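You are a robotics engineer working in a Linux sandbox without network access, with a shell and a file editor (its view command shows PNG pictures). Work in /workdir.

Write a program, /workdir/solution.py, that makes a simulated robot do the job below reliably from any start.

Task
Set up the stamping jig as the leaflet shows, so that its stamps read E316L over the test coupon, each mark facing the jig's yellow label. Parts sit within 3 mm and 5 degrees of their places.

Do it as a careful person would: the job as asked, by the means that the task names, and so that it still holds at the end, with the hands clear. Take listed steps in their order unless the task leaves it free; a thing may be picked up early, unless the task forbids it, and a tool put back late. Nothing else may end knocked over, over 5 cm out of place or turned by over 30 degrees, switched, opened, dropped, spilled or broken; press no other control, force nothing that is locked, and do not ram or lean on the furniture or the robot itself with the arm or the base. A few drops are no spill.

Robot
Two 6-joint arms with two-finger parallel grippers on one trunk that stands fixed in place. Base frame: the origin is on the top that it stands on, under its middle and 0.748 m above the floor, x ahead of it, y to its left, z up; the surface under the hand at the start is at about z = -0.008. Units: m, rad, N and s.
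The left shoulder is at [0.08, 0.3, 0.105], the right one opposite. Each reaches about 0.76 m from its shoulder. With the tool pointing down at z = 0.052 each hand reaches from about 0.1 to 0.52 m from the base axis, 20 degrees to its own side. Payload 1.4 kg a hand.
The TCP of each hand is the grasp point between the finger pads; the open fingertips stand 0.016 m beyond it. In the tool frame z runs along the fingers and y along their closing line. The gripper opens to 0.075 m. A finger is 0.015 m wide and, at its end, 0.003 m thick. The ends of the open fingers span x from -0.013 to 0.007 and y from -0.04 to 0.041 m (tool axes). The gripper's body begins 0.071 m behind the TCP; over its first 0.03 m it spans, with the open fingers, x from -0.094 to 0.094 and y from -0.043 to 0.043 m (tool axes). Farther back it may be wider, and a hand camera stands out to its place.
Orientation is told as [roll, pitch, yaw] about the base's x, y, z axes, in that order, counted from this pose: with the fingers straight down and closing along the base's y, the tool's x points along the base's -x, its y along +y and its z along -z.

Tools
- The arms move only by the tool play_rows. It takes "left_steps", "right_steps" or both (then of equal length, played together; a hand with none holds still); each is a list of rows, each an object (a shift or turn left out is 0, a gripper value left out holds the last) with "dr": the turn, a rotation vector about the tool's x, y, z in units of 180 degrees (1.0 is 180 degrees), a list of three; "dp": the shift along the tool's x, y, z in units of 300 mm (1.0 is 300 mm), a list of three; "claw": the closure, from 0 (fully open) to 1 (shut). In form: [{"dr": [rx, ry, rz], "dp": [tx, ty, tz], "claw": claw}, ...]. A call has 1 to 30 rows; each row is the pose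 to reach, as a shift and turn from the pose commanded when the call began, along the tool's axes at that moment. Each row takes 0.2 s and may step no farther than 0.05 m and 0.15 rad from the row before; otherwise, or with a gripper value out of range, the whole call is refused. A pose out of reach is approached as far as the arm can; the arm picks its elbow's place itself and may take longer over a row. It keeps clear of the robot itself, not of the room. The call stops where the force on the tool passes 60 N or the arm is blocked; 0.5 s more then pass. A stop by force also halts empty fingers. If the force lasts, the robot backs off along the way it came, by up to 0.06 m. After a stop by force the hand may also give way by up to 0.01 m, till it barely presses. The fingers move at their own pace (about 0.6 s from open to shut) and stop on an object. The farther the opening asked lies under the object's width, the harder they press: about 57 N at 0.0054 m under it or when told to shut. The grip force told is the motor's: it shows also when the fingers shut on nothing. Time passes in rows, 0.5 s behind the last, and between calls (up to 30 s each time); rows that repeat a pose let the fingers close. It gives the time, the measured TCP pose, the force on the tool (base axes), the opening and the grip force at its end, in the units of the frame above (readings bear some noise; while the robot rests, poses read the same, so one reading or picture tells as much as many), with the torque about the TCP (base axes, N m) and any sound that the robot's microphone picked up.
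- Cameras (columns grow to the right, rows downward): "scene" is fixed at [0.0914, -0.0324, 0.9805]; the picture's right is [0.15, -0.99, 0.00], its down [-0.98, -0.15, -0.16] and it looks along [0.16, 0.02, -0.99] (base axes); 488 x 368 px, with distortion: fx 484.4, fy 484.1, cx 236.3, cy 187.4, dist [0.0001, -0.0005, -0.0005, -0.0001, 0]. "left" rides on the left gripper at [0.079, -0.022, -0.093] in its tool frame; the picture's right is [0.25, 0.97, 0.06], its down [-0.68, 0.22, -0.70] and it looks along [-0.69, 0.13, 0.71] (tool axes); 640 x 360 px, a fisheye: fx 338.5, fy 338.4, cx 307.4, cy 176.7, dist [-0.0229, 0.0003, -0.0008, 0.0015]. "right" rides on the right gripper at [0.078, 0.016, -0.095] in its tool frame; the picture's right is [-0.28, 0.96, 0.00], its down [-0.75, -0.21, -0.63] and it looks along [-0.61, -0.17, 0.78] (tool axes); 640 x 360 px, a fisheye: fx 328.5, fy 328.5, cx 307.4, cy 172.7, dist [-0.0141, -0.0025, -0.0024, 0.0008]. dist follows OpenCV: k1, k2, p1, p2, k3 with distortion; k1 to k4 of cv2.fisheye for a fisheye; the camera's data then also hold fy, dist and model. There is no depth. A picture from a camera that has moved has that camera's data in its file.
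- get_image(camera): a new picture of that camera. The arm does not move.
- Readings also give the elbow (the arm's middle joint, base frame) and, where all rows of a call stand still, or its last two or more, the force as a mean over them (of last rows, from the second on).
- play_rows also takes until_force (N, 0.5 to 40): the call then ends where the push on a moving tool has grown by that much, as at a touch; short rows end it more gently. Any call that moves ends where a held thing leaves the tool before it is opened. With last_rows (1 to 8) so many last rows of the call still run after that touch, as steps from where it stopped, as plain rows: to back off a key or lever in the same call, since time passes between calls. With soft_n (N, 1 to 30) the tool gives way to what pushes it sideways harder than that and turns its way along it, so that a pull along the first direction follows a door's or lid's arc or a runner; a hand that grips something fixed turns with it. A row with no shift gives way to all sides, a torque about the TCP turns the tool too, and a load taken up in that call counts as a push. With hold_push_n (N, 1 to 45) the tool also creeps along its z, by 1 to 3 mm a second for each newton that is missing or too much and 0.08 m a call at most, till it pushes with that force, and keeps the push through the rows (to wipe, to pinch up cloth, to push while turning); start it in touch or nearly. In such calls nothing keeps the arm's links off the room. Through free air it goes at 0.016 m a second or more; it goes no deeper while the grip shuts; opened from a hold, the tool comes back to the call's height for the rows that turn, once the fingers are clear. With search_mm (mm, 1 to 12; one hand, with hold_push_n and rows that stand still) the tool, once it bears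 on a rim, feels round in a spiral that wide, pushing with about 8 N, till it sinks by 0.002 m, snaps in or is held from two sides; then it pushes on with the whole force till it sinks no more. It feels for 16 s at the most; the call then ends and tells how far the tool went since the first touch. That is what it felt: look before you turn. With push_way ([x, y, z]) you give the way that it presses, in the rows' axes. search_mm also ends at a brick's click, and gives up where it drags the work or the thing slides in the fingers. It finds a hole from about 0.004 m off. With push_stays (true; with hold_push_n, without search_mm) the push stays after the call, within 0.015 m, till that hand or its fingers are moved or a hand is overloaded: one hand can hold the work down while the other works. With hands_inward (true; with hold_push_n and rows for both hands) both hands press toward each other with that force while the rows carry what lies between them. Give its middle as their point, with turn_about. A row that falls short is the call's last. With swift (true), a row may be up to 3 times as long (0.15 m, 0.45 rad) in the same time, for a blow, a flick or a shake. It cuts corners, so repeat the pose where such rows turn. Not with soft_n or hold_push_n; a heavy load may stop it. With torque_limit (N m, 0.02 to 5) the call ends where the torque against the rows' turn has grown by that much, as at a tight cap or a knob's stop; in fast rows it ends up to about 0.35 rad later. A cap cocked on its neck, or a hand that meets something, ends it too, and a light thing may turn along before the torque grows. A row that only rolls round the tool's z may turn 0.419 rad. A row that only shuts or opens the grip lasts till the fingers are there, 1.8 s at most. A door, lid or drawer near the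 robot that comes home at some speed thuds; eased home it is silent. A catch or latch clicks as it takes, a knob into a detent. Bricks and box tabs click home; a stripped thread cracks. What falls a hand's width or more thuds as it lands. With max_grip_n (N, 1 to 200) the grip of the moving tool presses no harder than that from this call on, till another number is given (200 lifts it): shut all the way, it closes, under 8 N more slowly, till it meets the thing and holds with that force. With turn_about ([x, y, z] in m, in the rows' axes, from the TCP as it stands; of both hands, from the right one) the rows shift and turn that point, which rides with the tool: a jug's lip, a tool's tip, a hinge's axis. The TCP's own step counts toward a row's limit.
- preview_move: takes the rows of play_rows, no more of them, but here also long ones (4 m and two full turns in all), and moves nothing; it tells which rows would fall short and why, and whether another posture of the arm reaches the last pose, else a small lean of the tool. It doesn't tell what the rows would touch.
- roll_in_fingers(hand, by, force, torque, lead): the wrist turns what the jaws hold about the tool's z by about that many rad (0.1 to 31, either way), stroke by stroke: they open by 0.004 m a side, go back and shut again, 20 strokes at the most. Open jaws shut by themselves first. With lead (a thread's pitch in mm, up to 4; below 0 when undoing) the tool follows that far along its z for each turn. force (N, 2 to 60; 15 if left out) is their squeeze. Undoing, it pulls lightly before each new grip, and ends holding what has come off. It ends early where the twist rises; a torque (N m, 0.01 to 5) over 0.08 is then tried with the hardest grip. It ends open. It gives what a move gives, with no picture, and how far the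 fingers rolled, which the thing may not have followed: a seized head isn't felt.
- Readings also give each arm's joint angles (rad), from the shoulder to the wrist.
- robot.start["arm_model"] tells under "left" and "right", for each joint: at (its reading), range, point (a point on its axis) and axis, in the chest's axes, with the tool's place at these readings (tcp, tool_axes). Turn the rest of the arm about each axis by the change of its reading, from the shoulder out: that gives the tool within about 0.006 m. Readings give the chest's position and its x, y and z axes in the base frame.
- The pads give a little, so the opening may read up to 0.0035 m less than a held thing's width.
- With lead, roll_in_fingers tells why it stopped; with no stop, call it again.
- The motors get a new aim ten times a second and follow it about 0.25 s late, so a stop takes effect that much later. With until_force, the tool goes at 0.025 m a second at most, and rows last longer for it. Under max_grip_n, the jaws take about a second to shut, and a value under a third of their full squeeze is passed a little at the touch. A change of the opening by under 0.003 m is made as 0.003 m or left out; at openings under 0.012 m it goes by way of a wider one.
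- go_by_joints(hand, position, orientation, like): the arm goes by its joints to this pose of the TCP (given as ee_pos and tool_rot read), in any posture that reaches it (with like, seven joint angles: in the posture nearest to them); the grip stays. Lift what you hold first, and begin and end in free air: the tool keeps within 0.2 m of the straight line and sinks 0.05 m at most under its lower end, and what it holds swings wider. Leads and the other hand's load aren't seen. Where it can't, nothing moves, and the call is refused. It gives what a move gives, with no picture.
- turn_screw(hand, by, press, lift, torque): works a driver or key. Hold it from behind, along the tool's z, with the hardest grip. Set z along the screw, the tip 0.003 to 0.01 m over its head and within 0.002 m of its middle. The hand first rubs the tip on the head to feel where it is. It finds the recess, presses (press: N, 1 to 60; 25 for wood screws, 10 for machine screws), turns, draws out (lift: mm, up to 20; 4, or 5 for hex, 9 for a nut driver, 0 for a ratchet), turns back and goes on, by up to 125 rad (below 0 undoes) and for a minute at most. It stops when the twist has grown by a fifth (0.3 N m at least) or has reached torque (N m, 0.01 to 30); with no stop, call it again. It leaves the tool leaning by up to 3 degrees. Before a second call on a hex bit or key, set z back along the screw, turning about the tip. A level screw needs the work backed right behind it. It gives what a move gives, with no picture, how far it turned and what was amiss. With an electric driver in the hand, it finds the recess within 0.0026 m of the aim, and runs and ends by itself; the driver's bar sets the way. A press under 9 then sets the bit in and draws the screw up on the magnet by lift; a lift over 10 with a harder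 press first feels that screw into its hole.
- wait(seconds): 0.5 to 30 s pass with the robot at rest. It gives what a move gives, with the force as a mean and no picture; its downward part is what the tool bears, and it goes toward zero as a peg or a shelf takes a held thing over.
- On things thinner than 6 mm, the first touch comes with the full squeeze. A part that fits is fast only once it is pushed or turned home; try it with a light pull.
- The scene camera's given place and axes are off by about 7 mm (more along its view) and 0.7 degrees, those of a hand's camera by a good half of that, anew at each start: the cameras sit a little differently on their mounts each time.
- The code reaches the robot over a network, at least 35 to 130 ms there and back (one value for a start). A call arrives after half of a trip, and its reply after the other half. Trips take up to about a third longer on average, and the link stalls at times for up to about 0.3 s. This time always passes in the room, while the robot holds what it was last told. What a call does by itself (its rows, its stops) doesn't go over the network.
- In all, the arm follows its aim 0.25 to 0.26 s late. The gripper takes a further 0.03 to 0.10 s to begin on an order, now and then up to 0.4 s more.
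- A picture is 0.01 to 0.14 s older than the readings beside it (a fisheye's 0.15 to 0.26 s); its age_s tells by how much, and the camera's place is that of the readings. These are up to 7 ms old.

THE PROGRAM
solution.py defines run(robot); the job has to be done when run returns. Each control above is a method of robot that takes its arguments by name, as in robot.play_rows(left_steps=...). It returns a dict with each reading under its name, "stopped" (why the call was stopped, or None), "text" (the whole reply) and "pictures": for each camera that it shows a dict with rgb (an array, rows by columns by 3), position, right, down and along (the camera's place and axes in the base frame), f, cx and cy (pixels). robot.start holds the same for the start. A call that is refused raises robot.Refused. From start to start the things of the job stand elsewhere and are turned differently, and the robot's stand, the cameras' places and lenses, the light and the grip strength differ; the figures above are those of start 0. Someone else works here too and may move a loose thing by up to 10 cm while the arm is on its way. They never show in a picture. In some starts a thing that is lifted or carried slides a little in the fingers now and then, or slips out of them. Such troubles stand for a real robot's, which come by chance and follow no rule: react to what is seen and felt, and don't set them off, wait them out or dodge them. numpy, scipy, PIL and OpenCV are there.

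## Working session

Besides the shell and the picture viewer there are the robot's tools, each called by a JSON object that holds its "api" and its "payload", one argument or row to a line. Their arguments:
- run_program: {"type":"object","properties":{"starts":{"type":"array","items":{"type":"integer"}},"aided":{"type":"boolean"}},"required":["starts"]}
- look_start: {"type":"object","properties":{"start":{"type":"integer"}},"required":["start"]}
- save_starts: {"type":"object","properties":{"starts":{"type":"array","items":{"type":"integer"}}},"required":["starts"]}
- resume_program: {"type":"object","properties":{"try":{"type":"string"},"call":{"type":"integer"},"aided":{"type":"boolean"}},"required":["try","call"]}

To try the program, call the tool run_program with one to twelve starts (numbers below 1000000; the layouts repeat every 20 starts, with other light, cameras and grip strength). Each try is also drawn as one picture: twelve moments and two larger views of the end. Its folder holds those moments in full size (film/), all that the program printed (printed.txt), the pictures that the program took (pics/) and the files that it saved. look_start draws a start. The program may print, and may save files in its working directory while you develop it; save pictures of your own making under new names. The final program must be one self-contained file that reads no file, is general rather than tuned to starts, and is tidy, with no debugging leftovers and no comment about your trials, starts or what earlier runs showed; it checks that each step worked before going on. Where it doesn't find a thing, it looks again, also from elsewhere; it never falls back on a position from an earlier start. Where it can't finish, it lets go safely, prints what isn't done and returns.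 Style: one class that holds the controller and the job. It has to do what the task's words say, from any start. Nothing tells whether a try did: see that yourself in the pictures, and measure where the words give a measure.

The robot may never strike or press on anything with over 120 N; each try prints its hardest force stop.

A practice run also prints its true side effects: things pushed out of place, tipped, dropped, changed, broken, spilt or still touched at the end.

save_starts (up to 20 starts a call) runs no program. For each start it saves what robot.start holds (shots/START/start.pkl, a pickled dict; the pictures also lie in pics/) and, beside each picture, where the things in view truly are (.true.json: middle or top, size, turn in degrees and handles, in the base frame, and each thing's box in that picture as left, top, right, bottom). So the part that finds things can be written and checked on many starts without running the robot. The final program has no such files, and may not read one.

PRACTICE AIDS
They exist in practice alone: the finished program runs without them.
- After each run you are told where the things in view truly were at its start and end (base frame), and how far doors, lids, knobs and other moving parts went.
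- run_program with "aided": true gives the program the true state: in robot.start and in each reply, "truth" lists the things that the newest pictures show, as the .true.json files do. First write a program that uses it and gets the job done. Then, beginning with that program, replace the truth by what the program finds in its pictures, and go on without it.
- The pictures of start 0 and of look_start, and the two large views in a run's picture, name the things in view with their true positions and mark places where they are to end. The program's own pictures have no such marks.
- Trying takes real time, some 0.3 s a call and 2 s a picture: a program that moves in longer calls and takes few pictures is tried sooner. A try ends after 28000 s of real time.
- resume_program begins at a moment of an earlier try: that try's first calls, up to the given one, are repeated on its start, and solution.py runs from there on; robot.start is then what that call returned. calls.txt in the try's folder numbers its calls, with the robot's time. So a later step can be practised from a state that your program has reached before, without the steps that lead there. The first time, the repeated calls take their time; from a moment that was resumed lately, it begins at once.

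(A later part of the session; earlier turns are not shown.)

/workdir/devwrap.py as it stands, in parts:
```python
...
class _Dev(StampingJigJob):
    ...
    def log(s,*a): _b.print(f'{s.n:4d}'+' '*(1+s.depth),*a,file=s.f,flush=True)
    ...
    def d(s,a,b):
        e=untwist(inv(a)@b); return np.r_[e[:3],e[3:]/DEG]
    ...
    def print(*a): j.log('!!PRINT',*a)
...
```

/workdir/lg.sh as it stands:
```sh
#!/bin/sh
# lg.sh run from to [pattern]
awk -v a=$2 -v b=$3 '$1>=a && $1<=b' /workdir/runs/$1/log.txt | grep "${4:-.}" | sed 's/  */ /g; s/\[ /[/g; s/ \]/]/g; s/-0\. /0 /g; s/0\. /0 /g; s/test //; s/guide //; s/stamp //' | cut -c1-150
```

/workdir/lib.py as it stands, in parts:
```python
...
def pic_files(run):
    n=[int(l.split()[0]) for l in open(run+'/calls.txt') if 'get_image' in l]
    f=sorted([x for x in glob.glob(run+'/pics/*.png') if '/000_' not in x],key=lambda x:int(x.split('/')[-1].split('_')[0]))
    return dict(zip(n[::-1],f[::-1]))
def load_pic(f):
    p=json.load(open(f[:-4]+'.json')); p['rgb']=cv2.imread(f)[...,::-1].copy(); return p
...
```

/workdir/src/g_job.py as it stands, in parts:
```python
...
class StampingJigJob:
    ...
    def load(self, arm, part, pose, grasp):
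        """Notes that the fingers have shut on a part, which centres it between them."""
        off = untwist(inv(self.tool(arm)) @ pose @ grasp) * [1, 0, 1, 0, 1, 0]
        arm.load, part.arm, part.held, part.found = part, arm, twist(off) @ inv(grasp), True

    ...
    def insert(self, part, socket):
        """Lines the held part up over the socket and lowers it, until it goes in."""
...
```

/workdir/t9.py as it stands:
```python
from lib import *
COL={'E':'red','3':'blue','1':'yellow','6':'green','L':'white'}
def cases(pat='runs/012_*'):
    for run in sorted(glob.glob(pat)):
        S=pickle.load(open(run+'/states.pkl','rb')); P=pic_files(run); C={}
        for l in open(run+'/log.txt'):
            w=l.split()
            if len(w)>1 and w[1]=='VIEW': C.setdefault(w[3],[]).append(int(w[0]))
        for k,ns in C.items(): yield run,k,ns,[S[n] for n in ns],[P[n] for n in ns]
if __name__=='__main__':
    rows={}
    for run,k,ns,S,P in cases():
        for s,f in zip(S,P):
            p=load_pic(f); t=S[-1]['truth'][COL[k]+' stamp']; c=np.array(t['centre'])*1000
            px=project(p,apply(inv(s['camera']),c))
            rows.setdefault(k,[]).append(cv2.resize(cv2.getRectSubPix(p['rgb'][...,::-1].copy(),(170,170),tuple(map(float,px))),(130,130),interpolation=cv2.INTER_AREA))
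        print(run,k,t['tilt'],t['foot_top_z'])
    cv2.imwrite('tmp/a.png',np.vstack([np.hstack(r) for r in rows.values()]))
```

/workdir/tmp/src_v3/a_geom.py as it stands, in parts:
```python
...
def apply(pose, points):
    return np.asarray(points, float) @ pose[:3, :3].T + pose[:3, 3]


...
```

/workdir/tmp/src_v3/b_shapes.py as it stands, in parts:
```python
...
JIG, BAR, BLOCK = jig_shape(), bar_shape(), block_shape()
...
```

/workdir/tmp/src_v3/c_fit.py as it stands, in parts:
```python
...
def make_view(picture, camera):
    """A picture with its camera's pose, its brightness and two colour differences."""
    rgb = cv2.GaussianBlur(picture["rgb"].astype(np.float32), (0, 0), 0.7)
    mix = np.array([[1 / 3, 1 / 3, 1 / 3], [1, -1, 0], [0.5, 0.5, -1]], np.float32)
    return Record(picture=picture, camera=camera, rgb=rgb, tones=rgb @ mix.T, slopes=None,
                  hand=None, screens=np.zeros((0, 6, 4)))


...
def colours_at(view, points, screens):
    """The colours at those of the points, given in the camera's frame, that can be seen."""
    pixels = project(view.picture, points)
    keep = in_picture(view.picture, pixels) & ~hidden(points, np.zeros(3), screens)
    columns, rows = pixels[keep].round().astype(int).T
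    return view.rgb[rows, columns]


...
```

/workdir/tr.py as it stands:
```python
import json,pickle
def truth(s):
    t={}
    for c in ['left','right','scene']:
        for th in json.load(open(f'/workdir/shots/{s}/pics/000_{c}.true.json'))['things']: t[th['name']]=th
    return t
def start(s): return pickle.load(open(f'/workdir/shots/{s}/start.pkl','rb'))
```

View /workdir/runs/016_start18/film.png

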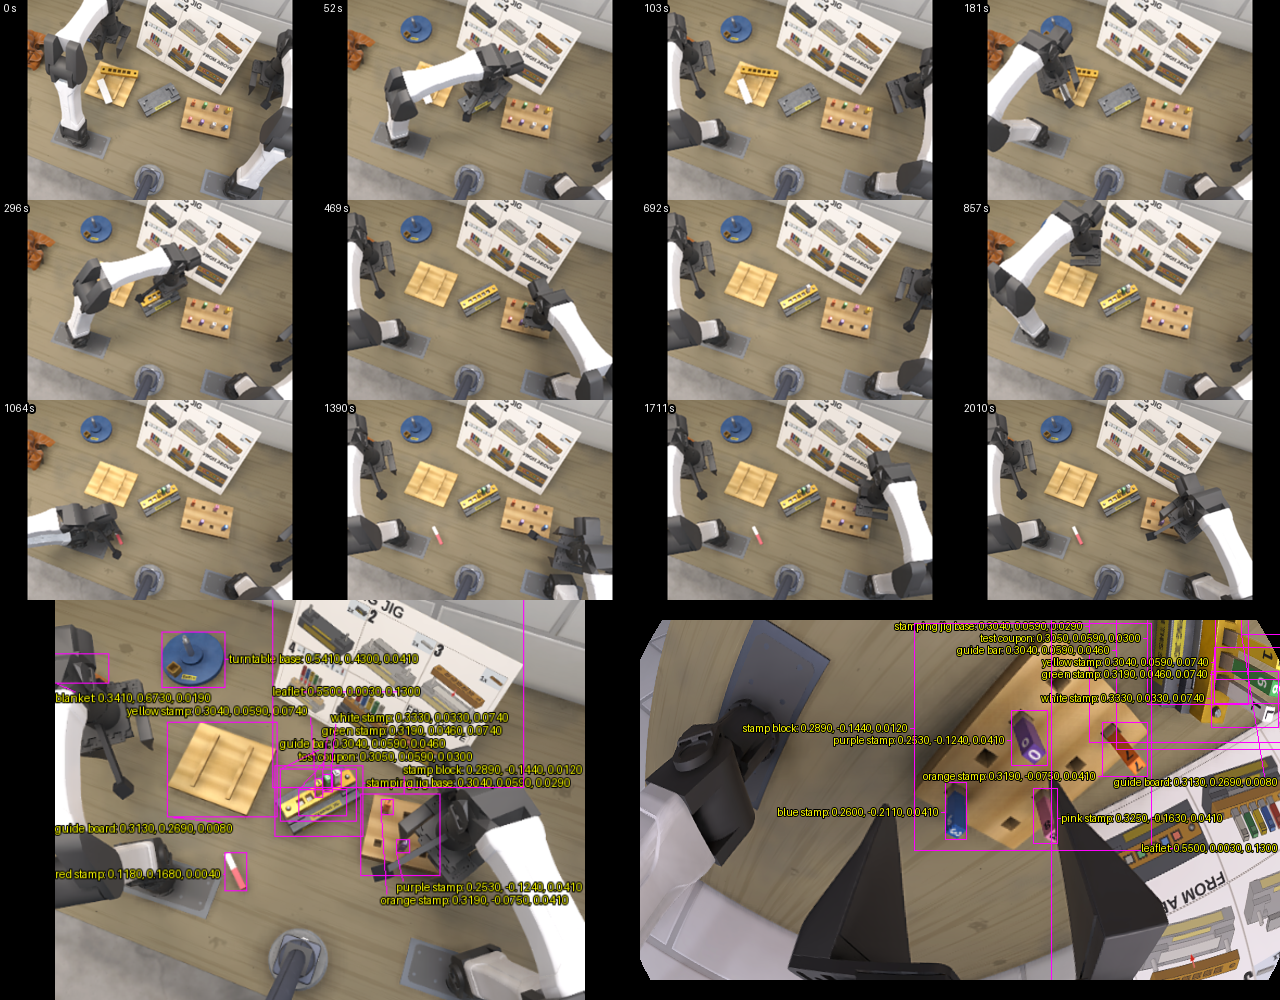

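```bash
cd /workdir && cat ov.py lib.py | head -80; cat t10.py; ls runs/016_start3/pics | sed -n '1,3p'; python3 - <<'E'
import cv2,glob,numpy as np
from lib import *
ims=[]
for run,n in (('016_start3',160),('016_start3',401),('016_start5',241),('016_start18',377)):
    P=pic_files('runs/'+run); print(P[n]); ims.append(cv2.imread(P[n] if isinstance(P[n],str) else P[n][0]))
cv2.imwrite('tmp/a.png',np.vstack([np.hstack(ims[:2]),np.hstack(ims[2:])]))
E
```

```text
"""ov.py run cols zoom id[:name[:raw]] ... : overlays of logged fits, cropped around the named thing"""
from lib import *
run,cols,zoom=sys.argv[1],int(sys.argv[2]),float(sys.argv[3])
run=glob.glob(f'runs/{run}')[0]; F=pickle.load(open(run+'/fits.pkl','rb'))
def form(n): return {'jig':JIG,'stamp block':BLOCK,'test coupon':COUPON,'guide bar':BAR}.get(n,STAMP)
ims=[]; W=1560//cols; H=min(int(360*zoom),440)
for a in sys.argv[4:]:
    i,name,raw=(a.split(':')+['',''])[:3]; f=pic_files(run)[int(i)]; im=cv2.imread(f)
    import json; pic=json.load(open(f[:-4]+'.json')); im=cv2.resize(im,None,fx=zoom,fy=zoom,interpolation=cv2.INTER_CUBIC); c=np.array(im.shape[1::-1])/2
    best={}
    for e in F:
        if int(e[0].split('_')[0])==int(i) and (e[1] not in best or e[5]>best[e[1]][5]): best[e[1]]=e
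    for n,e in best.items():
        if name and name not in n: continue
        sh=joined([placed(form(m),P,e[3]) for m,P in e[2]]); pic['rgb']=np.zeros((360,640)); v=Record(picture=pic)
        m,px,sp=visible_edges(v,sh,e[4],e[7])[:3]
        if name and len(px): c=(px.min(0)+px.max(0))/2*zoom
        for p,s in zip(px,sp):
            if not raw: cv2.line(im,*[tuple(int(x) for x in ((p+k*s+.5)*zoom-.5)*16) for k in(-.2,.2)],(0,255,0) if 'stamp ' not in n or 'block' in n else (255,255,0),1,cv2.LINE_AA,4)
    im=cv2.getRectSubPix(im,(W,H),tuple(map(float,c.round())))[::-1,::-1].copy(); cv2.putText(im,a,(3,14),0,.5,(0,0,255)); ims.append(im)
while len(ims)%cols: ims.append(ims[0]*0)
cv2.imwrite('tmp/a.png',np.vstack([np.hstack(ims[i:i+cols]) for i in range(0,len(ims),cols)]))
import glob,pickle,time,sys
_src=''.join(open(f).read() for f in sorted(glob.glob('/workdir/src/*.py')))
open('/workdir/tmp/_all.py','w').write(_src)
exec(compile(_src,'/workdir/tmp/_all.py','exec'))
from tr import truth, start as load_start
np.set_printoptions(suppress=True,linewidth=200,precision=2)
def tp(t): c=np.array(t['centre'])*1000; return level([c[0],c[1],t['foot_top_z'][0]*1000],t['yaw']*DEG)
import json
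def pic_files(run):
    n=[int(l.split()[0]) for l in open(run+'/calls.txt') if 'get_image' in l]
    f=sorted([x for x in glob.glob(run+'/pics/*.png') if '/000_' not in x],key=lambda x:int(x.split('/')[-1].split('_')[0]))
    return dict(zip(n[::-1],f[::-1]))
def load_pic(f):
    p=json.load(open(f[:-4]+'.json')); p['rgb']=cv2.imread(f)[...,::-1].copy(); return p
def form(n): return {'jig':JIG,'stamp block':BLOCK,'test coupon':COUPON,'guide bar':BAR}.get(n,STAMP)
from t9 import *
def job_for(S,P,k):
    class R: start=load_start(0); Refused=Exception
    j=StampingJigJob(R); s=S[-1]; j.table,j.scale=s['table'],s['scale']
    socks={x.name:x for x in j.slots+j.holes+[j.coupon.goal,j.bar.goal]}
    for t,(n,f,p,so,seat,mark) in zip(j.things,s['things']):
        t.name,t.found,t.pose,t.socket,t.seat,t.mark=n,f,p,socks.get(so),seat,mark
    views=[]
    for s,f in zip(S,P): v=make_view(load_pic(f),s['camera']); v.hand,v.screens=s['hand'],s['screens']; views.append(v)
    return j,views,next(t for t in j.stamps if t.name=='stamp '+k)
if __name__=='__main__':
  for run,k,ns,S,P in cases():
    j,views,st=job_for(S,P,k); t=S[-1]['truth'][COL[k]+' stamp']; c=np.array(t['centre'])*1000
    t0=time.process_time(); place=np.r_[st.pose[:2,3],j.table]; sc=[j.screens(v,[st]) for v in views]
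    G=spot_stamp(views,sc,MARKS[k][0],place,j.scale)
    neg=[(o.name[-1],round(float(spot_stamp(views,sc,MARKS[o.name[-1]][0],place,j.scale)[0].score),2)) for o in j.stamps if o.socket and o.name[-1] in TEXT]
    print(run[-7:],k,int(norm((c-place)[:2])),' | '.join(f"{g.score:.2f} {(apply(g.pose,UP*40*j.scale)-c).round()} {math.acos(g.pose[2,2])/DEG:.0f}" for g in G[:2]),neg,round((time.process_time()-t0)/(1+len(neg)),1))
000_left.json
000_left.png
000_right.json
runs/016_start3/pics/193_left.png
runs/016_start3/pics/450_left.png
runs/016_start5/pics/283_right.png
runs/016_start18/pics/427_left.png
```

View /workdir/tmp/a.png

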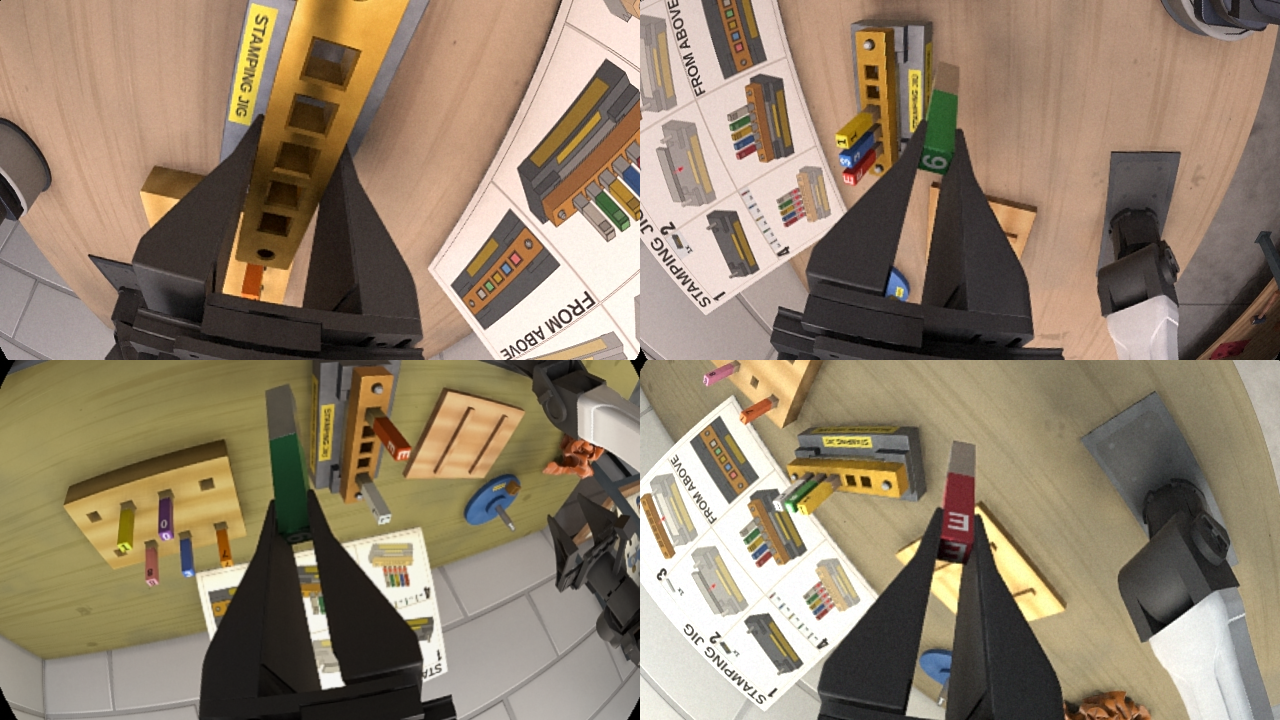

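```bash
cd /workdir && cat > tmp/q.py <<'E'
import sys; sys.path.insert(0,'/workdir')
from lib import *
for run,n in (('016_start3',160),('016_start3',401),('016_start5',241),('016_start18',377)):
    run='runs/'+run; F=[e for e in pickle.load(open(run+'/fits.pkl','rb')) if int(e[0].split('_')[0])==n and e[1]=='jig']
    e=F[0]; v=make_view(load_pic(pic_files(run)[n]),e[8])
    for m in (0,3):
        s=[colours_at(v,apply(e[4],p*e[3]),e[7]-[0,0,0,m])+10 for p in (JIG.warms,JIG.greys)]
        print(run,n,m,[(len(x),len(x) and np.median(x[:,0]/x[:,2]).round(2)) for x in s])
E
python3 tmp/q.py; ./lg.sh 016_start18 387 435; ./lg.sh 016_start18 457 495; sed -n '405,409p;432,434p' runs/016_start18/calls.txt | cut -c1-600
```

```text
runs/016_start3 160 0 [(17, np.float32(2.14)), (14, np.float32(2.32))]
runs/016_start3 160 3 [(16, np.float32(2.12)), (0, 0)]
runs/016_start3 401 0 [(14, np.float32(2.31)), (17, np.float32(3.06))]
runs/016_start3 401 3 [(9, np.float32(2.31)), (17, np.float32(3.06))]
runs/016_start5 241 0 [(17, np.float32(2.61)), (17, np.float32(2.71))]
runs/016_start5 241 3 [(17, np.float32(2.61)), (17, np.float32(2.71))]
runs/016_start18 377 0 [(17, np.float32(2.11)), (17, np.float32(2.78))]
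runs/016_start18 377 3 [(17, np.float32(2.11)), (17, np.float32(2.78))]
 387 recognise jig [0.32, 0.15, 0.18, 0.14, 0.24, 0.23] [296. 64.8 -6.7 0 0 -42.]
 387 LOCATE E
 387 FIND_STAMP E
 393 RECOGNISED E [203.1 169.7 17.6] 0.47 0.29 [108.4 171.9 1.5] [-6.8 -7.3 -0.2] -0.0
 399 RECOGNISED E [108.4 171.9 1.5] 0.79 0.43 [95.9 157.5 23.2] [-7.3 -5. 4.7] 0.37
 399 plan E None 0.0
 399 rescue ('left', 3.0, array([-1. , 0 , -0.3, 29.]))
 399 PICK E
 401 fallen 2 0.1 [0 0 0 0 0 0.]
 405 fallen 2 0.1 [0 0 0 0 0 0.]
 407 settle True 2 [-0.5 4.7 -5.9 -0.4 0.4 -0.5] -> [-0.2 -0.5 -0.2 0 -0.2 -0.1] droop [6. 1. 0 0 1. 3.] [5. 10 7. 7. 7. 7.]
 408 !!STOP play_rows 0]]
 408 !!PRINT Trying again: the left arm was stopped.
 408 plan E None 0.0
 408 rescue ('left', 3.2, array([1. , 0 , -0.3, 29.]))
 408 PICK E
 414 fallen 2 0.1 [0 0 0 0 0 0.]
 418 fallen 2 0.1 [0 0 0 0 0 0.]
 419 settle True 1 [2. -2.7 -5.8 0.5 0 0.7] -> [0.2 -0.1 -1.1 0.2 -0.2 -0.1] droop [6. 1. 1. -2. 3. 6.] [5. 10 7. 8. 7. 6.]
 420 !!STOP play_rows 0]]
 420 !!PRINT Trying again: the left arm was stopped.
 420 plan E None 0.0
 420 rescue ('left', 2.8, array([0.9, 0 , -0.5, 32.7]))
 420 PICK E
 421 !!STOP play_rows 0]]
 426 fallen 2 0.33 [2.5 -2. 0.2 -2.9 0.4 -2.6]
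 430 fallen 2 0.1 [0 0 0 0 0 -0.]
 431 settle True 1 [-0.1 -3.5 -5.7 0.5 -0.3 -0.3] -> [0.7 -0.5 -1.3 0 0 -0.2] droop [-1. 1. 0 0 -3. -1.] [5. 10 8. 8. 7. 6.]
 432 !!STOP play_rows 0]]
 432 !!PRINT Trying again: the left arm was stopped.
 432 plan E ('left', 8.5, 'slot 7', 2, 'tilt', -25, 'k', 0) 0.1
 432 PICK E
 433 !!STOP play_rows 0]]
 433 !!REFUSED go_by_joints it found no way there; nothing moved
 434 !!STOP play_rows 0]]
 434 !!PRINT Trying again: the E can't be looked at.
 434 plan E ('left', 10.0, 'slot 7', 2, 'tilt', -25, 'k', 0) 0.1
 434 PICK E
 435 !!STOP play_rows 0]]
 435 !!REFUSED go_by_joints it found no way there; nothing moved
 457 !!STOP play_rows 0]]
 457 !!REFUSED go_by_joints it found no way there; nothing moved
 462 fallen 2 0.1 [0 0 0 0 0 -0.]
 468 fallen 2 0.1 [0 0 0 0 0 -0.]
 469 settle True 1 [-1.6 1.4 -4.4 -0.3 0.1 0.3] -> [-0.3 -1.2 0.3 0.1 -0.4 0.] droop [2. 3. 5. -6. 0 2.] [5. 10 8. 8. 6. 7.]
 471 fallen 2 0.1 [0 0 0 0 0 -0.]
 491 settle False 20 [-3.2 3.6 -1.5 -0.8 -0.5 0.4] -> [-1.4 2.4 0.6 0.5 0.5 -0.3] droop [1. -3. 13. 11. 2. 3.] [5. 13. 11. 10 8. 8.]
 493 !!PRINT Trying again: the E was missed.
 493 LOCATE E
 493 FIND_STAMP E
405 981.2 s get_image
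406 982.3 s play_rows
407 983.3 s play_rows
408 984.9 s play_rows
409 990.1 s play_rows
432 1049.2 s play_rows
433 1050.7 s play_rows
434 1051.8 s play_rows
```

```bash
cd /workdir && cat src/*.py > solution.py && cat >> solution.py <<'E'

def run(robot):
    np.set_printoptions(suppress=True, linewidth=220, precision=2)
    import pickle
    r=robot.start; print(r['text']); print(r.keys())
    for name,dp in (('back z',[0,0,-.1]),('x',[.1,0,0]),('-x',[-.1,0,0]),('y',[0,.1,0]),('-y',[0,-.1,0]),('z',[0,0,.05])):
        p=robot.preview_move(left_steps=[{'dp':[d*k for d in dp]} for k in (.1,.5,1,2,3)]); print(name,p['text'],[k for k in p])
    robot.get_image(camera='scene')
E
```

```text
(no output)
```

{"api": "resume_program", "payload": {
  "try": "016_start18",
  "call": 432,
  "aided": true
}}

```text
start 18: the program ran to its end; ended at 1050 s after 7 calls; force stops 0; side effects: the hand isn't clear of st red; picture: runs/017_start18/film.png
truly, at the start (base frame, m): stamping jig base middle [0.304, 0.059, 0.029], turned -43.0 degrees; test coupon middle [0.269, 0.279, 0.021], turned -139.0 degrees; guide bar middle [0.364, 0.249, 0.029], turned 100.0 degrees; green stamp middle [0.322, -0.119, 0.041], turned 94.0 degrees; white stamp middle [0.256, -0.168, 0.041], turned 94.0 degrees; blue stamp middle [0.26, -0.212, 0.041], turned 94.0 degrees; yellow stamp middle [0.328, -0.207, 0.041], turned 94.0 degrees; red stamp middle [0.25, -0.08, 0.041], turned 94.0 degrees; guide board middle [0.313, 0.269, 0.008], turned -93.0 degrees; pink stamp middle [0.325, -0.163, 0.041], turned -86.0 degrees; stamp block middle [0.289, -0.144, 0.012], turned -86.0 degrees; turntable base middle [0.541, 0.43, 0.041], turned -113.0 degrees; purple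 stamp middle [0.253, -0.124, 0.041], turned -86.0 degrees; orange stamp middle [0.319, -0.075, 0.041], turned -86.0 degrees; leaflet middle [0.55, 0.003, 0.13], turned -105.0 degrees; blanket middle [0.341, 0.673, 0.019], its own corners [[0.259, 0.672, 0.001], [0.361, 0.607, -0.002], [0.425, 0.578, -0.001], [0.398, 0.76, -0.002]], 18% lying open
truly, at the end (base frame, m): stamping jig base middle [0.304, 0.059, 0.029], turned -43.0 degrees; test coupon middle [0.305, 0.059, 0.03], turned 137.0 degrees; guide bar middle [0.304, 0.059, 0.046], turned 138.0 degrees; green stamp middle [0.319, 0.046, 0.074], turned -42.0 degrees; white stamp middle [0.333, 0.033, 0.074], turned -42.0 degrees; blue stamp middle [0.26, -0.211, 0.041], turned -86.0 degrees; yellow stamp middle [0.304, 0.059, 0.074], turned -42.0 degrees; red stamp middle [0.118, 0.168, 0.004], turned -44.0 degrees; guide board middle [0.313, 0.269, 0.008], turned -93.0 degrees; pink stamp middle [0.325, -0.163, 0.041], turned -86.0 degrees; purple stamp middle [0.253, -0.124, 0.041], turned -86.0 degrees; stamp block middle [0.289, -0.144, 0.012], turned -86.0 degrees; orange stamp middle [0.319, -0.075, 0.041], turned -86.0 degrees
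5, 0.1627]
right_tool_rot: [0.04, -0.237, -0.574]
right_contact_force: [0.8, -0.3, -0.8]
right_wrist_torque: [0.03, 0.01, -0.01]
right_opening: 0.075
right_grasp_force: 0.0
right_joint angles: [-0.602, -0.333, 0.0, 1.936, 1.302, 1.524, -0.028]
right_elbow: [0.005, -0.2619, 0.3551]
left joints allow a turn about the tool's z of: [1.745, 0.0]
chest position: [0.0002, -0.0, 0.105]
chest axes: [[1.0, 0.0, 0.0], [0.0, 1.0, 0.0], [0.0, 0.0, 1.0]]
dict_keys(['stopped', 'text', 'clock', 'left_ee_pos', 'left_tool_rot', 'left_contact_force', 'left_wrist_torque', 'left_opening', 'left_grasp_force', 'left_joint angles', 'left_elbow', 'left hand out of reach, approached as far as the arm can', 'right_ee_pos', 'right_tool_rot', 'right_contact_force', 'right_wrist_torque', 'right_opening', 'right_grasp_force', 'right_joint angles', 'right_elbow', "left joints allow a turn about the tool's z of", 'chest position', 'chest axes', 'truth', 'pictures', 'arm_model'])
back z left hand would fall short: row 2, 3, 4, 5 (row 2: the arm would meet the robot's body; short by 0.015 m and 0.0 rad; another posture of the arm reaches the last pose) ['stopped', 'text', 'left hand would fall short', 'truth', 'pictures']
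x left hand would fall short: row 3, 4, 5 (row 3: joint 6 at its end (1 is at the shoulder); short by 0.016 m and 0.0 rad; no clear posture reaches the last pose from here; it does with the tool turned by [0.0, 0.489, -0.175] rad about the base axes) ['stopped', 'text', 'left hand would fall short', 'truth', 'pictures']
-x left hand would fall short: row 2, 3, 4, 5 (row 2: the arm would meet the robot's body; short by 0.015 m and 0.0 rad; no clear posture reaches the last pose from here; it does with the tool turned by [-0.175, 0.157, -0.087] rad about the base axes) ['stopped', 'text', 'left hand would fall short', 'truth', 'pictures']
y left hand would fall short: row 1, 2, 3, 4, 5 (row 1: the arm would meet the robot's body; short by 0.003 m and 0.0 rad; no clear posture reaches the last pose from here) ['stopped', 'text', 'left hand would fall short', 'truth', 'pictures']
-y every row is in reach ['stopped', 'text', 'every row is in reach', 'truth', 'pictures']
z left hand would fall short: row 4, 5 (row 4: the arm would meet the robot's body; short by 0.016 m and 0.0 rad; no clear posture reaches the last pose from here; it does with the tool turned by [0.0, 0.244, -0.087] rad about the base axes) ['stopped', 'text', 'left hand would fall short', 'truth', 'pictures']
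```

```bash
cd /workdir && head -14 runs/017_start18/printed.txt | cut -c1-400; ls runs/017_start18/pics | tail -4; python3 - <<'E'
import cv2,glob,numpy as np
from lib import *
P=pic_files('runs/016_start18'); ims=[cv2.resize(cv2.imread(P[n]),(480,270)) for n in (389,391,393,395,397,399,426)]
f=sorted(glob.glob('runs/017_start18/pics/*scene.png'))[-1]; ims+=[cv2.resize(cv2.imread(f)[80:],(480,270))]; ims+=[ims[0]*0]
cv2.imwrite('tmp/a.png',np.vstack([np.hstack(ims[i:i+3]) for i in (0,3,6)]))
E
```

```text
clock: 1049.2
left_ee_pos: [0.0984, 0.1464, 0.0539]
left_tool_rot: [-0.366, 0.091, 0.806]
left_contact_force: [-0.2, 0.2, 0.7]
left_wrist_torque: [0.02, -0.01, 0.0]
left_opening: 0.0378
left_grasp_force: 0.1
left_joint angles: [1.108, -0.981, 0.0, 2.707, 1.04, 1.613, 1.925]
left_elbow: [-0.0289, 0.4788, 0.2521]
left hand out of reach, approached as far as the arm can: row 6 (row 6: the arm would meet the robot's body; short by 0.004 m and 0.0 rad)
right_ee_pos: [0.2236, -0.4045, 0.1627]
right_tool_rot: [0.04, -0.237, -0.574]
right_contact_force: [0.8, -0.3, -0.8]
right_wrist_torque: [0.03, 0.01, -0.01]
493_scene.json
493_scene.png
```

View /workdir/tmp/a.png

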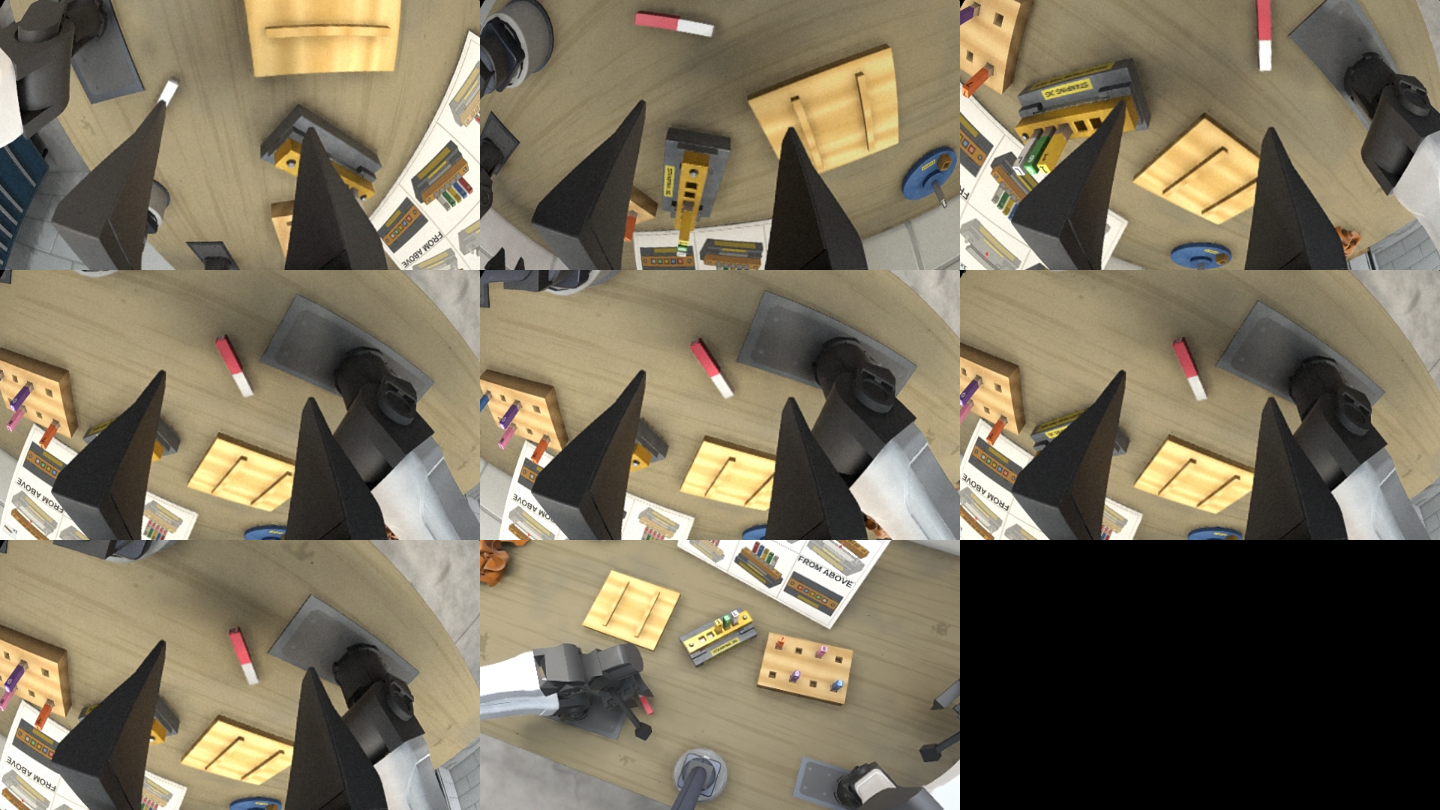

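```bash
cd /workdir && python3 - <<'E'
import glob,re
for f in sorted(glob.glob('runs/*/log.txt')):
    out=[]; n=0; name=''
    for l in open(f):
        w=l.replace('[',' ').replace(']',' ').split()
        if len(w)<2: continue
        if w[1]=='PICK': n+=1; name=w[-1]; c=w[0]
        if w[1] in('load','?load') and 'foot' in w:
            i=w.index('foot'); d=[float(x) for x in w[i-6:i]]
            if max(map(abs,d[:3]))>2.6 or max(map(abs,d[3:]))>3: out.append(f'{w[0]}({c}) {name} {d}')
        if 'left the tool' in l: out.append(f'{w[0]}({c}) {name} SLIP row {w[6]}')
    print(f[5:-8],n,'picks',*out,sep=' | ')
E
./lg.sh 016_start18 357 378; ./lg.sh 016_start5 88 125; sed -n '370,378p' runs/016_start18/calls.txt; ./lg.sh 016_start3 215 228
```

```text
009_start0 | 4 | picks | 146(130) E [-0.4, -0.2, -3.4, -0.3, 0.9, -0.0]
010_start0 | 7 | picks | 91(77) coupon [0.5, -0.1, -3.9, 0.1, 2.6, -0.2] | 107(77) coupon [0.9, -0.2, -0.9, -0.2, -4.9, 0.4] | 120(77) coupon [0.0, 0.5, 1.4, 0.3, -4.4, 0.4]
010_start1 | 3 | picks | 84(63) coupon [5.9, -0.2, -1.6, -0.2, -3.0, 0.5] | 87(63) coupon [-5.6, 0.1, 0.1, -0.2, -0.0, -0.1] | 108(63) coupon [4.5, 0.1, 0.3, -0.1, -0.0, -0.0] | 173(63) coupon [1.8, -0.1, -0.1, -0.1, -4.1, 0.2] | 215(63) coupon [-6.4, 0.5, 1.8, -0.0, 2.8, -0.8] | 259(63) coupon [2.4, -0.1, -0.0, 0.0, -5.7, 0.1] | 365(63) coupon [-2.7, 0.2, 0.6, 0.0, 1.2, -0.3] | 403(63) coupon [-3.7, 0.3, 0.8, 0.0, 1.8, -0.5] | 515(499) E SLIP row 6
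010_start2 | 8 | picks | 89(49) coupon [-2.9, 0.1, -0.6, -0.0, -1.6, -0.1] | 110(49) coupon [2.8, 0.1, 0.5, -0.1, 1.2, -0.3] | 317(297) 3 [-1.5, 0.2, 1.1, -0.5, 5.6, 0.3] | 356(297) 3 [0.0, -0.3, -0.3, -0.2, -4.2, -0.3] | 379(297) 3 [4.1, -0.1, 3.8, 0.1, -2.1, -0.1] | 434(417) 6 [3.7, 0.3, 4.8, -0.1, 2.2, 0.6] | 437(417) 6 [0.2, 0.0, 4.4, 0.8, -3.2, 0.5] | 493(417) 6 [0.5, -0.4, 4.4, -0.4, 0.0, 0.6]
010_start5 | 4 | picks | 260(248) 3 SLIP row 14
011_start0 | 6 | picks | 87(49) coupon [-1.7, 0.1, 0.1, -0.1, 3.2, -0.2]
011_start12 | 15 | picks
011_start3 | 9 | picks | 234(218) 1 [2.0, -0.2, -2.7, -0.4, -1.9, 0.0] | 10468(358) L [1.5, -0.3, -3.4, -0.3, -2.8, -0.1]
011_start6 | 7 | picks | 117(48) coupon [0.5, 0.0, 0.6, 0.0, -4.9, 0.1] | 235(223) L [2.0, -0.3, -2.9, 0.8, -0.9, -0.1]
012_start0 | 5 | picks
012_start12 | 5 | picks
012_start2 | 5 | picks
012_start5 | 5 | picks
013_start2 | 5 | picks | 229(218) L [1.1, 0.1, -3.5, -0.5, -0.2, 0.1]
013_start5 | 5 | picks | 142(125) E [-1.5, -0.3, 0.6, 0.4, 4.8, -0.2] | 231(215) 6 [-0.7, -0.1, 1.9, 0.4, 3.4, -0.1]
014_start2 | 4 | picks | 96(83) 1 SLIP row 7
014_start5 | 3 | picks
 357 see jig 0.43 [0 0.1 -0.5 -0.4 0.3 0.3]
 357 seat bar 0.44 [0.1 0.5 0.1 0.1 0 0.1] 
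 357 seat 1 0.4 [0 -0.1 0.2 0.4 0.2 0.4] CHECK
 357 plan E ('left', 1.9, 'hole 0', 0, 'tilt', 0, 'k', 1) 0.1
 357 PICK E
 362 see block 0.43 0.44 [0.5 -2.9 2.3 -0.2 0.1 0.1]
 362 seat E 0.41 [0.1 0.3 0.2 0.5 0 -0.2] 
 365 see block 0.43 0.44 [0.2 0.7 2.5 -0.1 0 -0.2]
 365 seat E 0.3 [-0.3 0.1 0.2 0.8 0.2 1.6] 
 366 settle True 1 [-1.4 0 -4.7 0.3 0 1.8] -> [-1.3 -0.3 -1.3 0.3 0 1.] droop [-4. -1. 7. -10 7. 1.] [4. 10 7. 7. 7. 6.]
 368 see block 0.45 [1.2 0.1 0.1 -0.1 -0.1 0.2]
 368 seat E 0.34 [-0.2 0.1 0.5 0.7 0.2 0.5] 
 370 settle True 2 [-0.4 1.1 0 -0.1 -0.1 -0.6] -> [-0.6 -0.2 0.8 0.3 -0.1 -0.] droop [-5. -1. 4. -8. 7. 1.] [4. 10 7. 7. 7. 6.]
 373 load [0.33, 0.35] [-0.1 0.2 -0.2 -0.7 -0.1 -0.1] foot [-0.3 1.2 -0.2] open 11.0
 373 plan E ('left', 0.9, 'hole 0', 0, 'tilt', 0, 'k', 1) 0.0
 373 PUT E hole 0
 377 !!see jig 0.36 0.37 [8.5 0.8 11.3 0.7 0.9 -178.8]
 377 !!PRINT Trying again: the jig is not where it was.
 377 LOCATE jig
 378 !!STOP play_rows stopped in row 30 (left hand): the held thing left the tool; the commanded pose is now the measured one
 378 !!SOUND heard: thud
 378 !!PRINT Trying again: the E has slipped out of the fingers.
 378 LOCATE jig
 90 see bar 0.39 0.44 [0.6 2. 1.4 0.5 -0.4 0.3]
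 93 see bar 0.38 0.4 [-0.5 -3.3 1.3 0.4 0 0.3]
 94 settle True 1 [1.1 -3. -4.1 -0.6 -0.2 0.1] -> [0.6 -1. 0.3 -0.1 -0.2 0.3] droop [0 0 -1. 0 1. -1.] [5. 7. 7. 5. 7. 5.]
 96 see bar 0.39 [-1.9 0.9 0.6 0.3 0.2 -0.3]
 97 settle True 1 [1.5 0.9 -1.4 -0.3 0.1 0.] -> [-0.1 0.1 0 0.1 -0.3 0.] droop [0 2. -1. 0 1. 0.] [5. 7. 7. 5. 7. 5.]
 100 load [0.37, 0.39] [-0.5 0 0.3 0.1 -0.2 -0.] foot [-0.6 0 0.3] open 31.9
 100 plan bar ('left', 1.7, 'pins', 2, 'tilt', -5, 'k', 2) 0.0
 100 PUT bar pins
 101 !!STOP play_rows stopped in row 7 (left hand): the held thing left the tool; the commanded pose is now the measured one
 101 !!PRINT Trying again: the bar has slipped out of the fingers.
 101 LOCATE bar
 106 recognise bar [0.08, 0.47, 0.47, 0.29, 0.47, 0.36, 0.39] [327.9 271.1 7.1 1.6 7.1 -8.]
 108 recognise bar [0.47, 0.47, 0.47, 0.47, 0.25, 0.34, 0.33] [331.6 275.4 5.6 2.4 6.2 -8.2]
 108 plan bar ('left', 4.5, 'pins', 2, 'tilt', 5, 'k', 0) 0.0
 108 PICK bar
 110 see bar 0.45 0.48 [-1.7 -1.1 1.6 0.2 0.4 0.4]
 113 see bar 0.46 0.46 [-2.4 -1.5 0.8 0 0.5 -0.7]
 114 settle True 1 [-0.5 1. -5.6 0 -0.6 -0.7] -> [0.4 -0.2 -1.5 0.4 -0.3 -0.3] droop [1. 2. 0 0 0 0.] [5. 8. 7. 5. 7. 6.]
 116 see bar 0.44 [1.5 0.9 1.2 -0.2 -0.1 0.4]
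 118 settle True 2 [2.1 -1.5 -1.2 -0.2 0 0.4] -> [0.6 0.2 -0.1 -0.5 -0.3 0.2] droop [-2. 3. 0 -2. 0 -0.] [5. 8. 7. 5. 7. 6.]
 121 load [0.41, 0.42] [-0.2 0.1 0.4 0.1 0 -0.2] foot [-0.2 0.1 0.4] open 32.3
 121 plan bar ('left', 2.3, 'pins', 2, 'tilt', 5, 'k', 0) 0.0
 121 PUT bar pins
 124 see jig 0.39 0.43 [2.2 -1.2 -3. 0 -0.3 0.5]
 124 load [0.37, 0.38] [-0.6 0 0.8 0.1 0 0.1] foot [-0.6 0 0.8] open 32.3
370 877.3 s play_rows
371 878.8 s play_rows
372 881.4 s play_rows
373 881.5 s get_image
374 888.4 s play_rows
375 895.0 s play_rows
376 897.6 s play_rows
377 897.7 s get_image
378 905.7 s play_rows
 219 settle False 20 [-2.9 0.4 0.2 -0.2 0.1 0.3] -> [-0.8 -0.7 0.1 -0.6 -0.5 0.1] droop [-1. -25. -25. -5. -29. -2.] [5. 13. 10 9. 10 7.]
 220 see jig 0.51 [0.6 -0.4 0.6 -0.1 -0.3 0.3]
 220 load [0.53, 0.55] [0.3 0 -0.4 -0.1 0.2 -0.] foot [0.4 0 -0.4] open 31.2
 221 LOWER in bar [-0.6 -0.4 31.2 -0.5 -0.4 -0.2] -> [0.5 0.2 2.6 -0.7 -0.6 -0.1] F -1.9
 222 load [0.46, 0.48] [0.1 0 0 0 0.2 0.] foot [0.1 0 0.] open 31.2
 223 !!STOP play_rows 0]]
 225 CHECK_SEAT bar
 226 see jig 0.39 [-1. 0.4 -0.1 0.5 -0.1 -0.1]
 226 seat bar 0.41 [0 0.3 0.2 0.6 0.2 -0.1] CHECK
 226 plan E ('right', 8.7, 'hole 4', 3, 'tilt', -15, 'k', -1) 0.6
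 226 PICK ETraceback (most recent call last):
  File "<stdin>", line 11, in <module>
IndexError: list index out of range
```

```bash
cd /workdir && ./lg.sh 016_start3 60 219
```

```text
 61 see coupon 0.51 [0.6 0.6 0.8 0.2 0.2 0.1]
 61 settle True 0 [0.1 0.2 -0.9 0 -0.1 -0.] -> [0.1 0.2 -0.9 0 -0.1 -0.] droop [1. -3. 4. -5. -1. 0.] [5. 8. 7. 5. 7. 6.]
 64 load [0.51, 0.52] [-0.5 0.1 -0.1 0.1 0 0.4] foot [-0.5 0 -0.1] open 30.8
 64 plan coupon ('left', 0.7, 'pocket', 0, 'tilt', 0, 'k', 0) 0.0
 64 PUT coupon pocket
 68 see jig 0.45 0.46 [1. -2. -1. -0.8 0.3 0.4]
 68 load [0.51, 0.52] [-0.2 0.2 0.2 0 0 -0.1] foot [-0.2 0.2 0.2] open 30.8
 70 see jig 0.38 0.39 [1.4 -0.7 1.4 0.1 -0.3 -0.2]
 70 load [0.42, 0.43] [0.3 0.1 -0.5 0 0 -0.1] foot [0.3 0.1 -0.5] open 30.8
 73 settle True 2 [-1. -0.1 -0.7 -0.2 0.1 0.2] -> [0.2 -0.5 -0.2 -0.3 -0.3 -0.1] droop [0 -11. -6. 1. 4. -0.] [5. 9. 7. 5. 7. 6.]
 74 see jig 0.39 [0.8 -0.2 1.6 0.1 -0.3 0.2]
 74 load [0.36, 0.4] [0.2 -0.1 -0.4 0 0.2 -0.1] foot [0.2 0 -0.3] open 30.8
 75 LOWER BLOCKED coupon [-0.6 -0.2 12.1 -0.5 0.3 -0.1] -> [-3.8 1.1 7.5 0.3 1.1 -0.1] F 3.8
 77 see jig 0.41 0.41 [-0.3 -0.7 -0.8 -0.2 0.1 0.1]
 77 load [0.39, 0.44] [0 0.1 -0.1 0 0.1 -0.1] foot [0.1 0.1 -0.] open 30.8
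 78 settle True 0 [0.2 0.3 0.9 0.1 -0.1 0.1] -> [0.2 0.3 0.9 0.1 -0.1 0.1] droop [-1. -11. -10 5. 4. -1.] [5. 9. 7. 5. 7. 6.]
 79 see jig 0.4 [0.1 0.7 0.1 -0.2 0 -0.2]
 79 load [0.39, 0.43] [0.1 -0.1 -0.3 0 0.1 -0.] foot [0.1 -0.1 -0.2] open 30.8
 80 LOWER BLOCKED coupon [0 -0.6 14.5 0.3 -0.1 0.3] -> [-1.7 0.3 9.5 0.8 0.4 0.3] F 2.7
 82 see jig 0.38 0.4 [0 -0.7 -0.6 0.1 0.1 0.1]
 82 load [0.43, 0.43] [-0.1 0 0.1 0 0 0.] foot [-0.1 0.1 0.1] open 30.8
 85 settle True 2 [1.3 1.4 4.7 0.5 -0.3 -0.1] -> [0.3 0 -0.4 -0.4 0.3 -0.1] droop [-1. -11. -7. 3. 4. 1.] [5. 9. 7. 5. 7. 6.]
 86 see jig 0.39 [-0.4 0.5 0.8 0.1 -0.1 -0.1]
 86 load [0.4, 0.41] [0.1 -0.1 -0.1 0 0.1 0.1] foot [0.1 -0.1 -0.1] open 30.8
 87 LOWER BLOCKED coupon [-0.2 -0.6 12.5 -0.5 0.4 -0.1] -> [-2.9 1.4 8.5 0.4 1.1 -0.1] F 4.3
 89 see jig 0.42 0.42 [0.3 -0.3 -0.6 -0.1 -0.1 0.1]
 89 load [0.38, 0.46] [-0.2 -0.1 -0.2 0.1 -1.4 0.3] foot [-0.6 -0.2 -0.6] open 30.8
 91 settle True 1 [-0.6 1. 4.3 0.3 -0.4 0.2] -> [0 -0.1 0.3 -0.5 -0.4 0.] droop [0 -12. -5. 1. 5. 1.] [5. 9. 7. 5. 7. 6.]
 92 see jig 0.41 [0.5 0.5 0.9 0.1 0 -0.1]
 92 load [0.38, 0.4] [0.1 0 -0.1 0 0.3 -0.1] foot [0.1 0 0.] open 30.8
 97 settle True 5 [-0.7 -0.5 -0.6 -0.7 -0.1 0.1] -> [-0.1 0.2 -1.2 -0.5 -0.3 0.1] droop [0 -12. -6. 3. 5. 1.] [5. 9. 7. 6. 7. 6.]
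 98 see jig 0.4 [-0.1 -0.5 -0.2 0 0 0.1]
 98 load [0.38, 0.39] [0 0 0 0.1 0 0.] foot [0 0 -0.] open 30.8
 100 settle True 2 [0 0.7 -1. -0.6 -0.3 -0.1] -> [-0.5 -0.1 -0.8 -0.8 -0.2 -0.1] droop [0 -13. -6. 3. 5. 1.] [5. 9. 7. 6. 6. 6.]
 101 see jig 0.38 [-0.1 0.2 -0.1 -0.1 0 -0.1]
 101 load [0.38, 0.38] [0 0 0 0 0.1 -0.] foot [0 0 0.] open 30.8
 102 LOWER in coupon [0.4 -0.4 12.7 -0.7 -0.1 0.1] -> [0.7 0.2 0.9 -0.4 -0.3 0.] F 0.4
 103 load [0.51, 0.52] [0.2 0 -0.1 -0.1 0.3 0.] foot [0.3 0 0.] open 30.8
 106 CHECK_SEAT coupon
 107 see jig 0.42 [-0.6 -0.4 -1.2 -0.4 0.3 -0.]
 107 seat coupon 0.57 [0.2 0.3 -0.6 0.8 -0.1 0.2] CHECK
 107 plan bar ('left', 3.4, 'pins', 0, 'tilt', 0, 'k', 0) 0.1
 107 PICK bar
 110 see bar 0.5 0.54 [-0.7 0.9 0.6 3.2 0.3 -0.]
 113 see bar 0.47 0.49 [0.6 0.5 -0.2 -1. -0.5 -0.2]
 114 settle True 1 [1.4 0.2 -5.7 -1. 0.7 -0.] -> [0.3 0.6 -3.5 -0.3 0.2 -0.] droop [1. 3. -1. -1. -1. 1.] [5. 9. 7. 6. 6. 6.]
 116 see bar 0.46 [-0.4 0.1 0.7 0.2 0 -0.]
 116 settle True 0 [-0.2 0.1 0.2 -0.2 0.2 -0.] -> [-0.2 0.1 0.2 -0.2 0.2 -0.] droop [1. 0 1. -2. 0 1.] [5. 9. 7. 6. 6. 6.]
 119 load [0.45, 0.45] [0.4 0.1 -0.1 0 0.1 0.1] foot [0.4 0.1 -0.1] open 31.2
 119 plan bar ('left', 1.8, 'pins', 0, 'tilt', 0, 'k', 0) 0.0
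 119 PUT bar pins
 123 see jig 0.47 0.52 [-1.6 2.5 0 0.1 0.2 0.1]
 123 load [0.45, 0.44] [0 0 0 0 0.2 -0.1] foot [0 0 -0.] open 31.2
 125 see jig 0.38 0.64 [-1.2 -5.7 -0.3 -7.7 -1.6 -0.]
 125 load [0.54, 0.54] [0.2 0 -0.3 0 0.2 0.] foot [0.3 0 -0.3] open 31.2
 133 settle True 7 [1.6 3.4 -0.1 0.7 0 -0.4] -> [0.2 -0.1 0.1 0 0.3 -0.2] droop [0 -21. -18. 18. 12. 1.] [5. 9. 7. 8. 6. 6.]
 134 see jig 0.43 [2.2 1.8 0 7.9 1.4 0.]
 134 load [0.53, 0.54] [0.1 0 -0.1 0 0.1 -0.] foot [0.1 0 -0.1] open 31.2
 153 settle True 19 [-3.7 7.9 -0.2 -8. -1. -0.2] -> [0.3 -0.5 -1.1 -1.9 -0.4 0.] droop [0 -28. -13. 18. 11. 3.] [5. 13. 10 8. 5. 7.]
 154 see jig 0.5 [0.5 1. 0.9 0 -0.2 0.]
 154 load [0.52, 0.53] [-0.3 0 0.3 0.1 -0.1 0.1] foot [-0.3 0 0.3] open 31.2
 159 settle True 5 [0.3 -1.5 -2.3 -2. -0.3 -0.1] -> [-0.3 -0.2 0.2 -1.4 -0.3 -0.1] droop [1. -28. -13. 17. 13. 3.] [5. 13. 10 8. 7. 7.]
 160 !!see jig 0.51 0.54 [21.1 -69.3 0.9 -0.1 7.4 179.7]
 160 !!PRINT Trying again: the jig is not where it was.
 160 LOCATE jig
 163 recognise jig [0.11, 0.14, 0.1, 0.11, 0.18] None
 165 recognise jig [0.13, 0.11, 0.13, 0.11, 0.09] None
 170 recognise jig [0.14, 0.16, 0.12, 0.08, 0.17] None
 172 recognise jig [0.27, 0.14, 0.14, 0.11, 0.42, 0.37] [551.9 -34.1 20.7 0.3 -5.6 -96.5]
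 174 recognise jig [0.29, 0.08, 0.16, 0.12, 0.17, 0.29] [547.5 -64.4 15.8 0.5 -2.1 -93.1]
 177 recognise jig [None, 0.2, 0.18, 0.19, 0.05, 0.19] None
 179 recognise jig [0.25, 0.09, 0.22, 0.42, 0.19, 0.43] [315.7 119.6 0.1 -1.4 2.6 -105.3]
 182 recognise jig [0.52, 0.12, 0.17, 0.15, 0.17, 0.52] [342.9 94.3 -4.5 0.4 0 -103.7]
 185 recognise jig [0.47, 0.48, 0.19, 0.45, 0.19, 0.36] [342.9 98.6 -11. 0.3 1.8 -103.5]
 188 recognise jig [0.58, 0.13, 0.15, 0.16, 0.17, 0.47] [340.2 94.8 -3.7 -0.3 0.3 -103.8]
 188 plan bar ('left', 1.9, 'pins', 2, 'tilt', 0, 'k', 0) 0.0
 188 PUT bar pins
 190 see jig 0.56 0.56 [0.3 1.8 -0.8 0.5 0 0.1]
 190 load [0.52, 0.52] [0.1 -0.1 -0.1 0 -0.1 -0.] foot [0.1 -0.1 -0.1] open 31.2
 192 see jig 0.4 0.44 [-0.3 -1.7 0.4 -0.5 0.1 -0.1]
 192 load [0.49, 0.51] [0.2 -0.1 -0.3 0 0.2 -0.1] foot [0.2 -0.1 -0.3] open 31.2
 198 settle True 5 [-2.3 -0.6 -0.3 0 0.8 -0.1] -> [-0.3 0.2 0.1 0.1 0.2 -0.] droop [-1. -23. -25. 0 -24. -1.] [5. 13. 10 9. 8. 7.]
 199 see jig 0.5 [2. 0.1 -0.3 0.4 0.3 -0.3]
 199 load [0.51, 0.51] [-0.2 0.1 0.2 0 -0.1 0.] foot [-0.2 0.1 0.2] open 31.2
 219 settle False 20 [-2.9 0.4 0.2 -0.2 0.1 0.3] -> [-0.8 -0.7 0.1 -0.6 -0.5 0.1] droop [-1. -25. -25. -5. -29. -2.] [5. 13. 10 9. 10 7.]
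```

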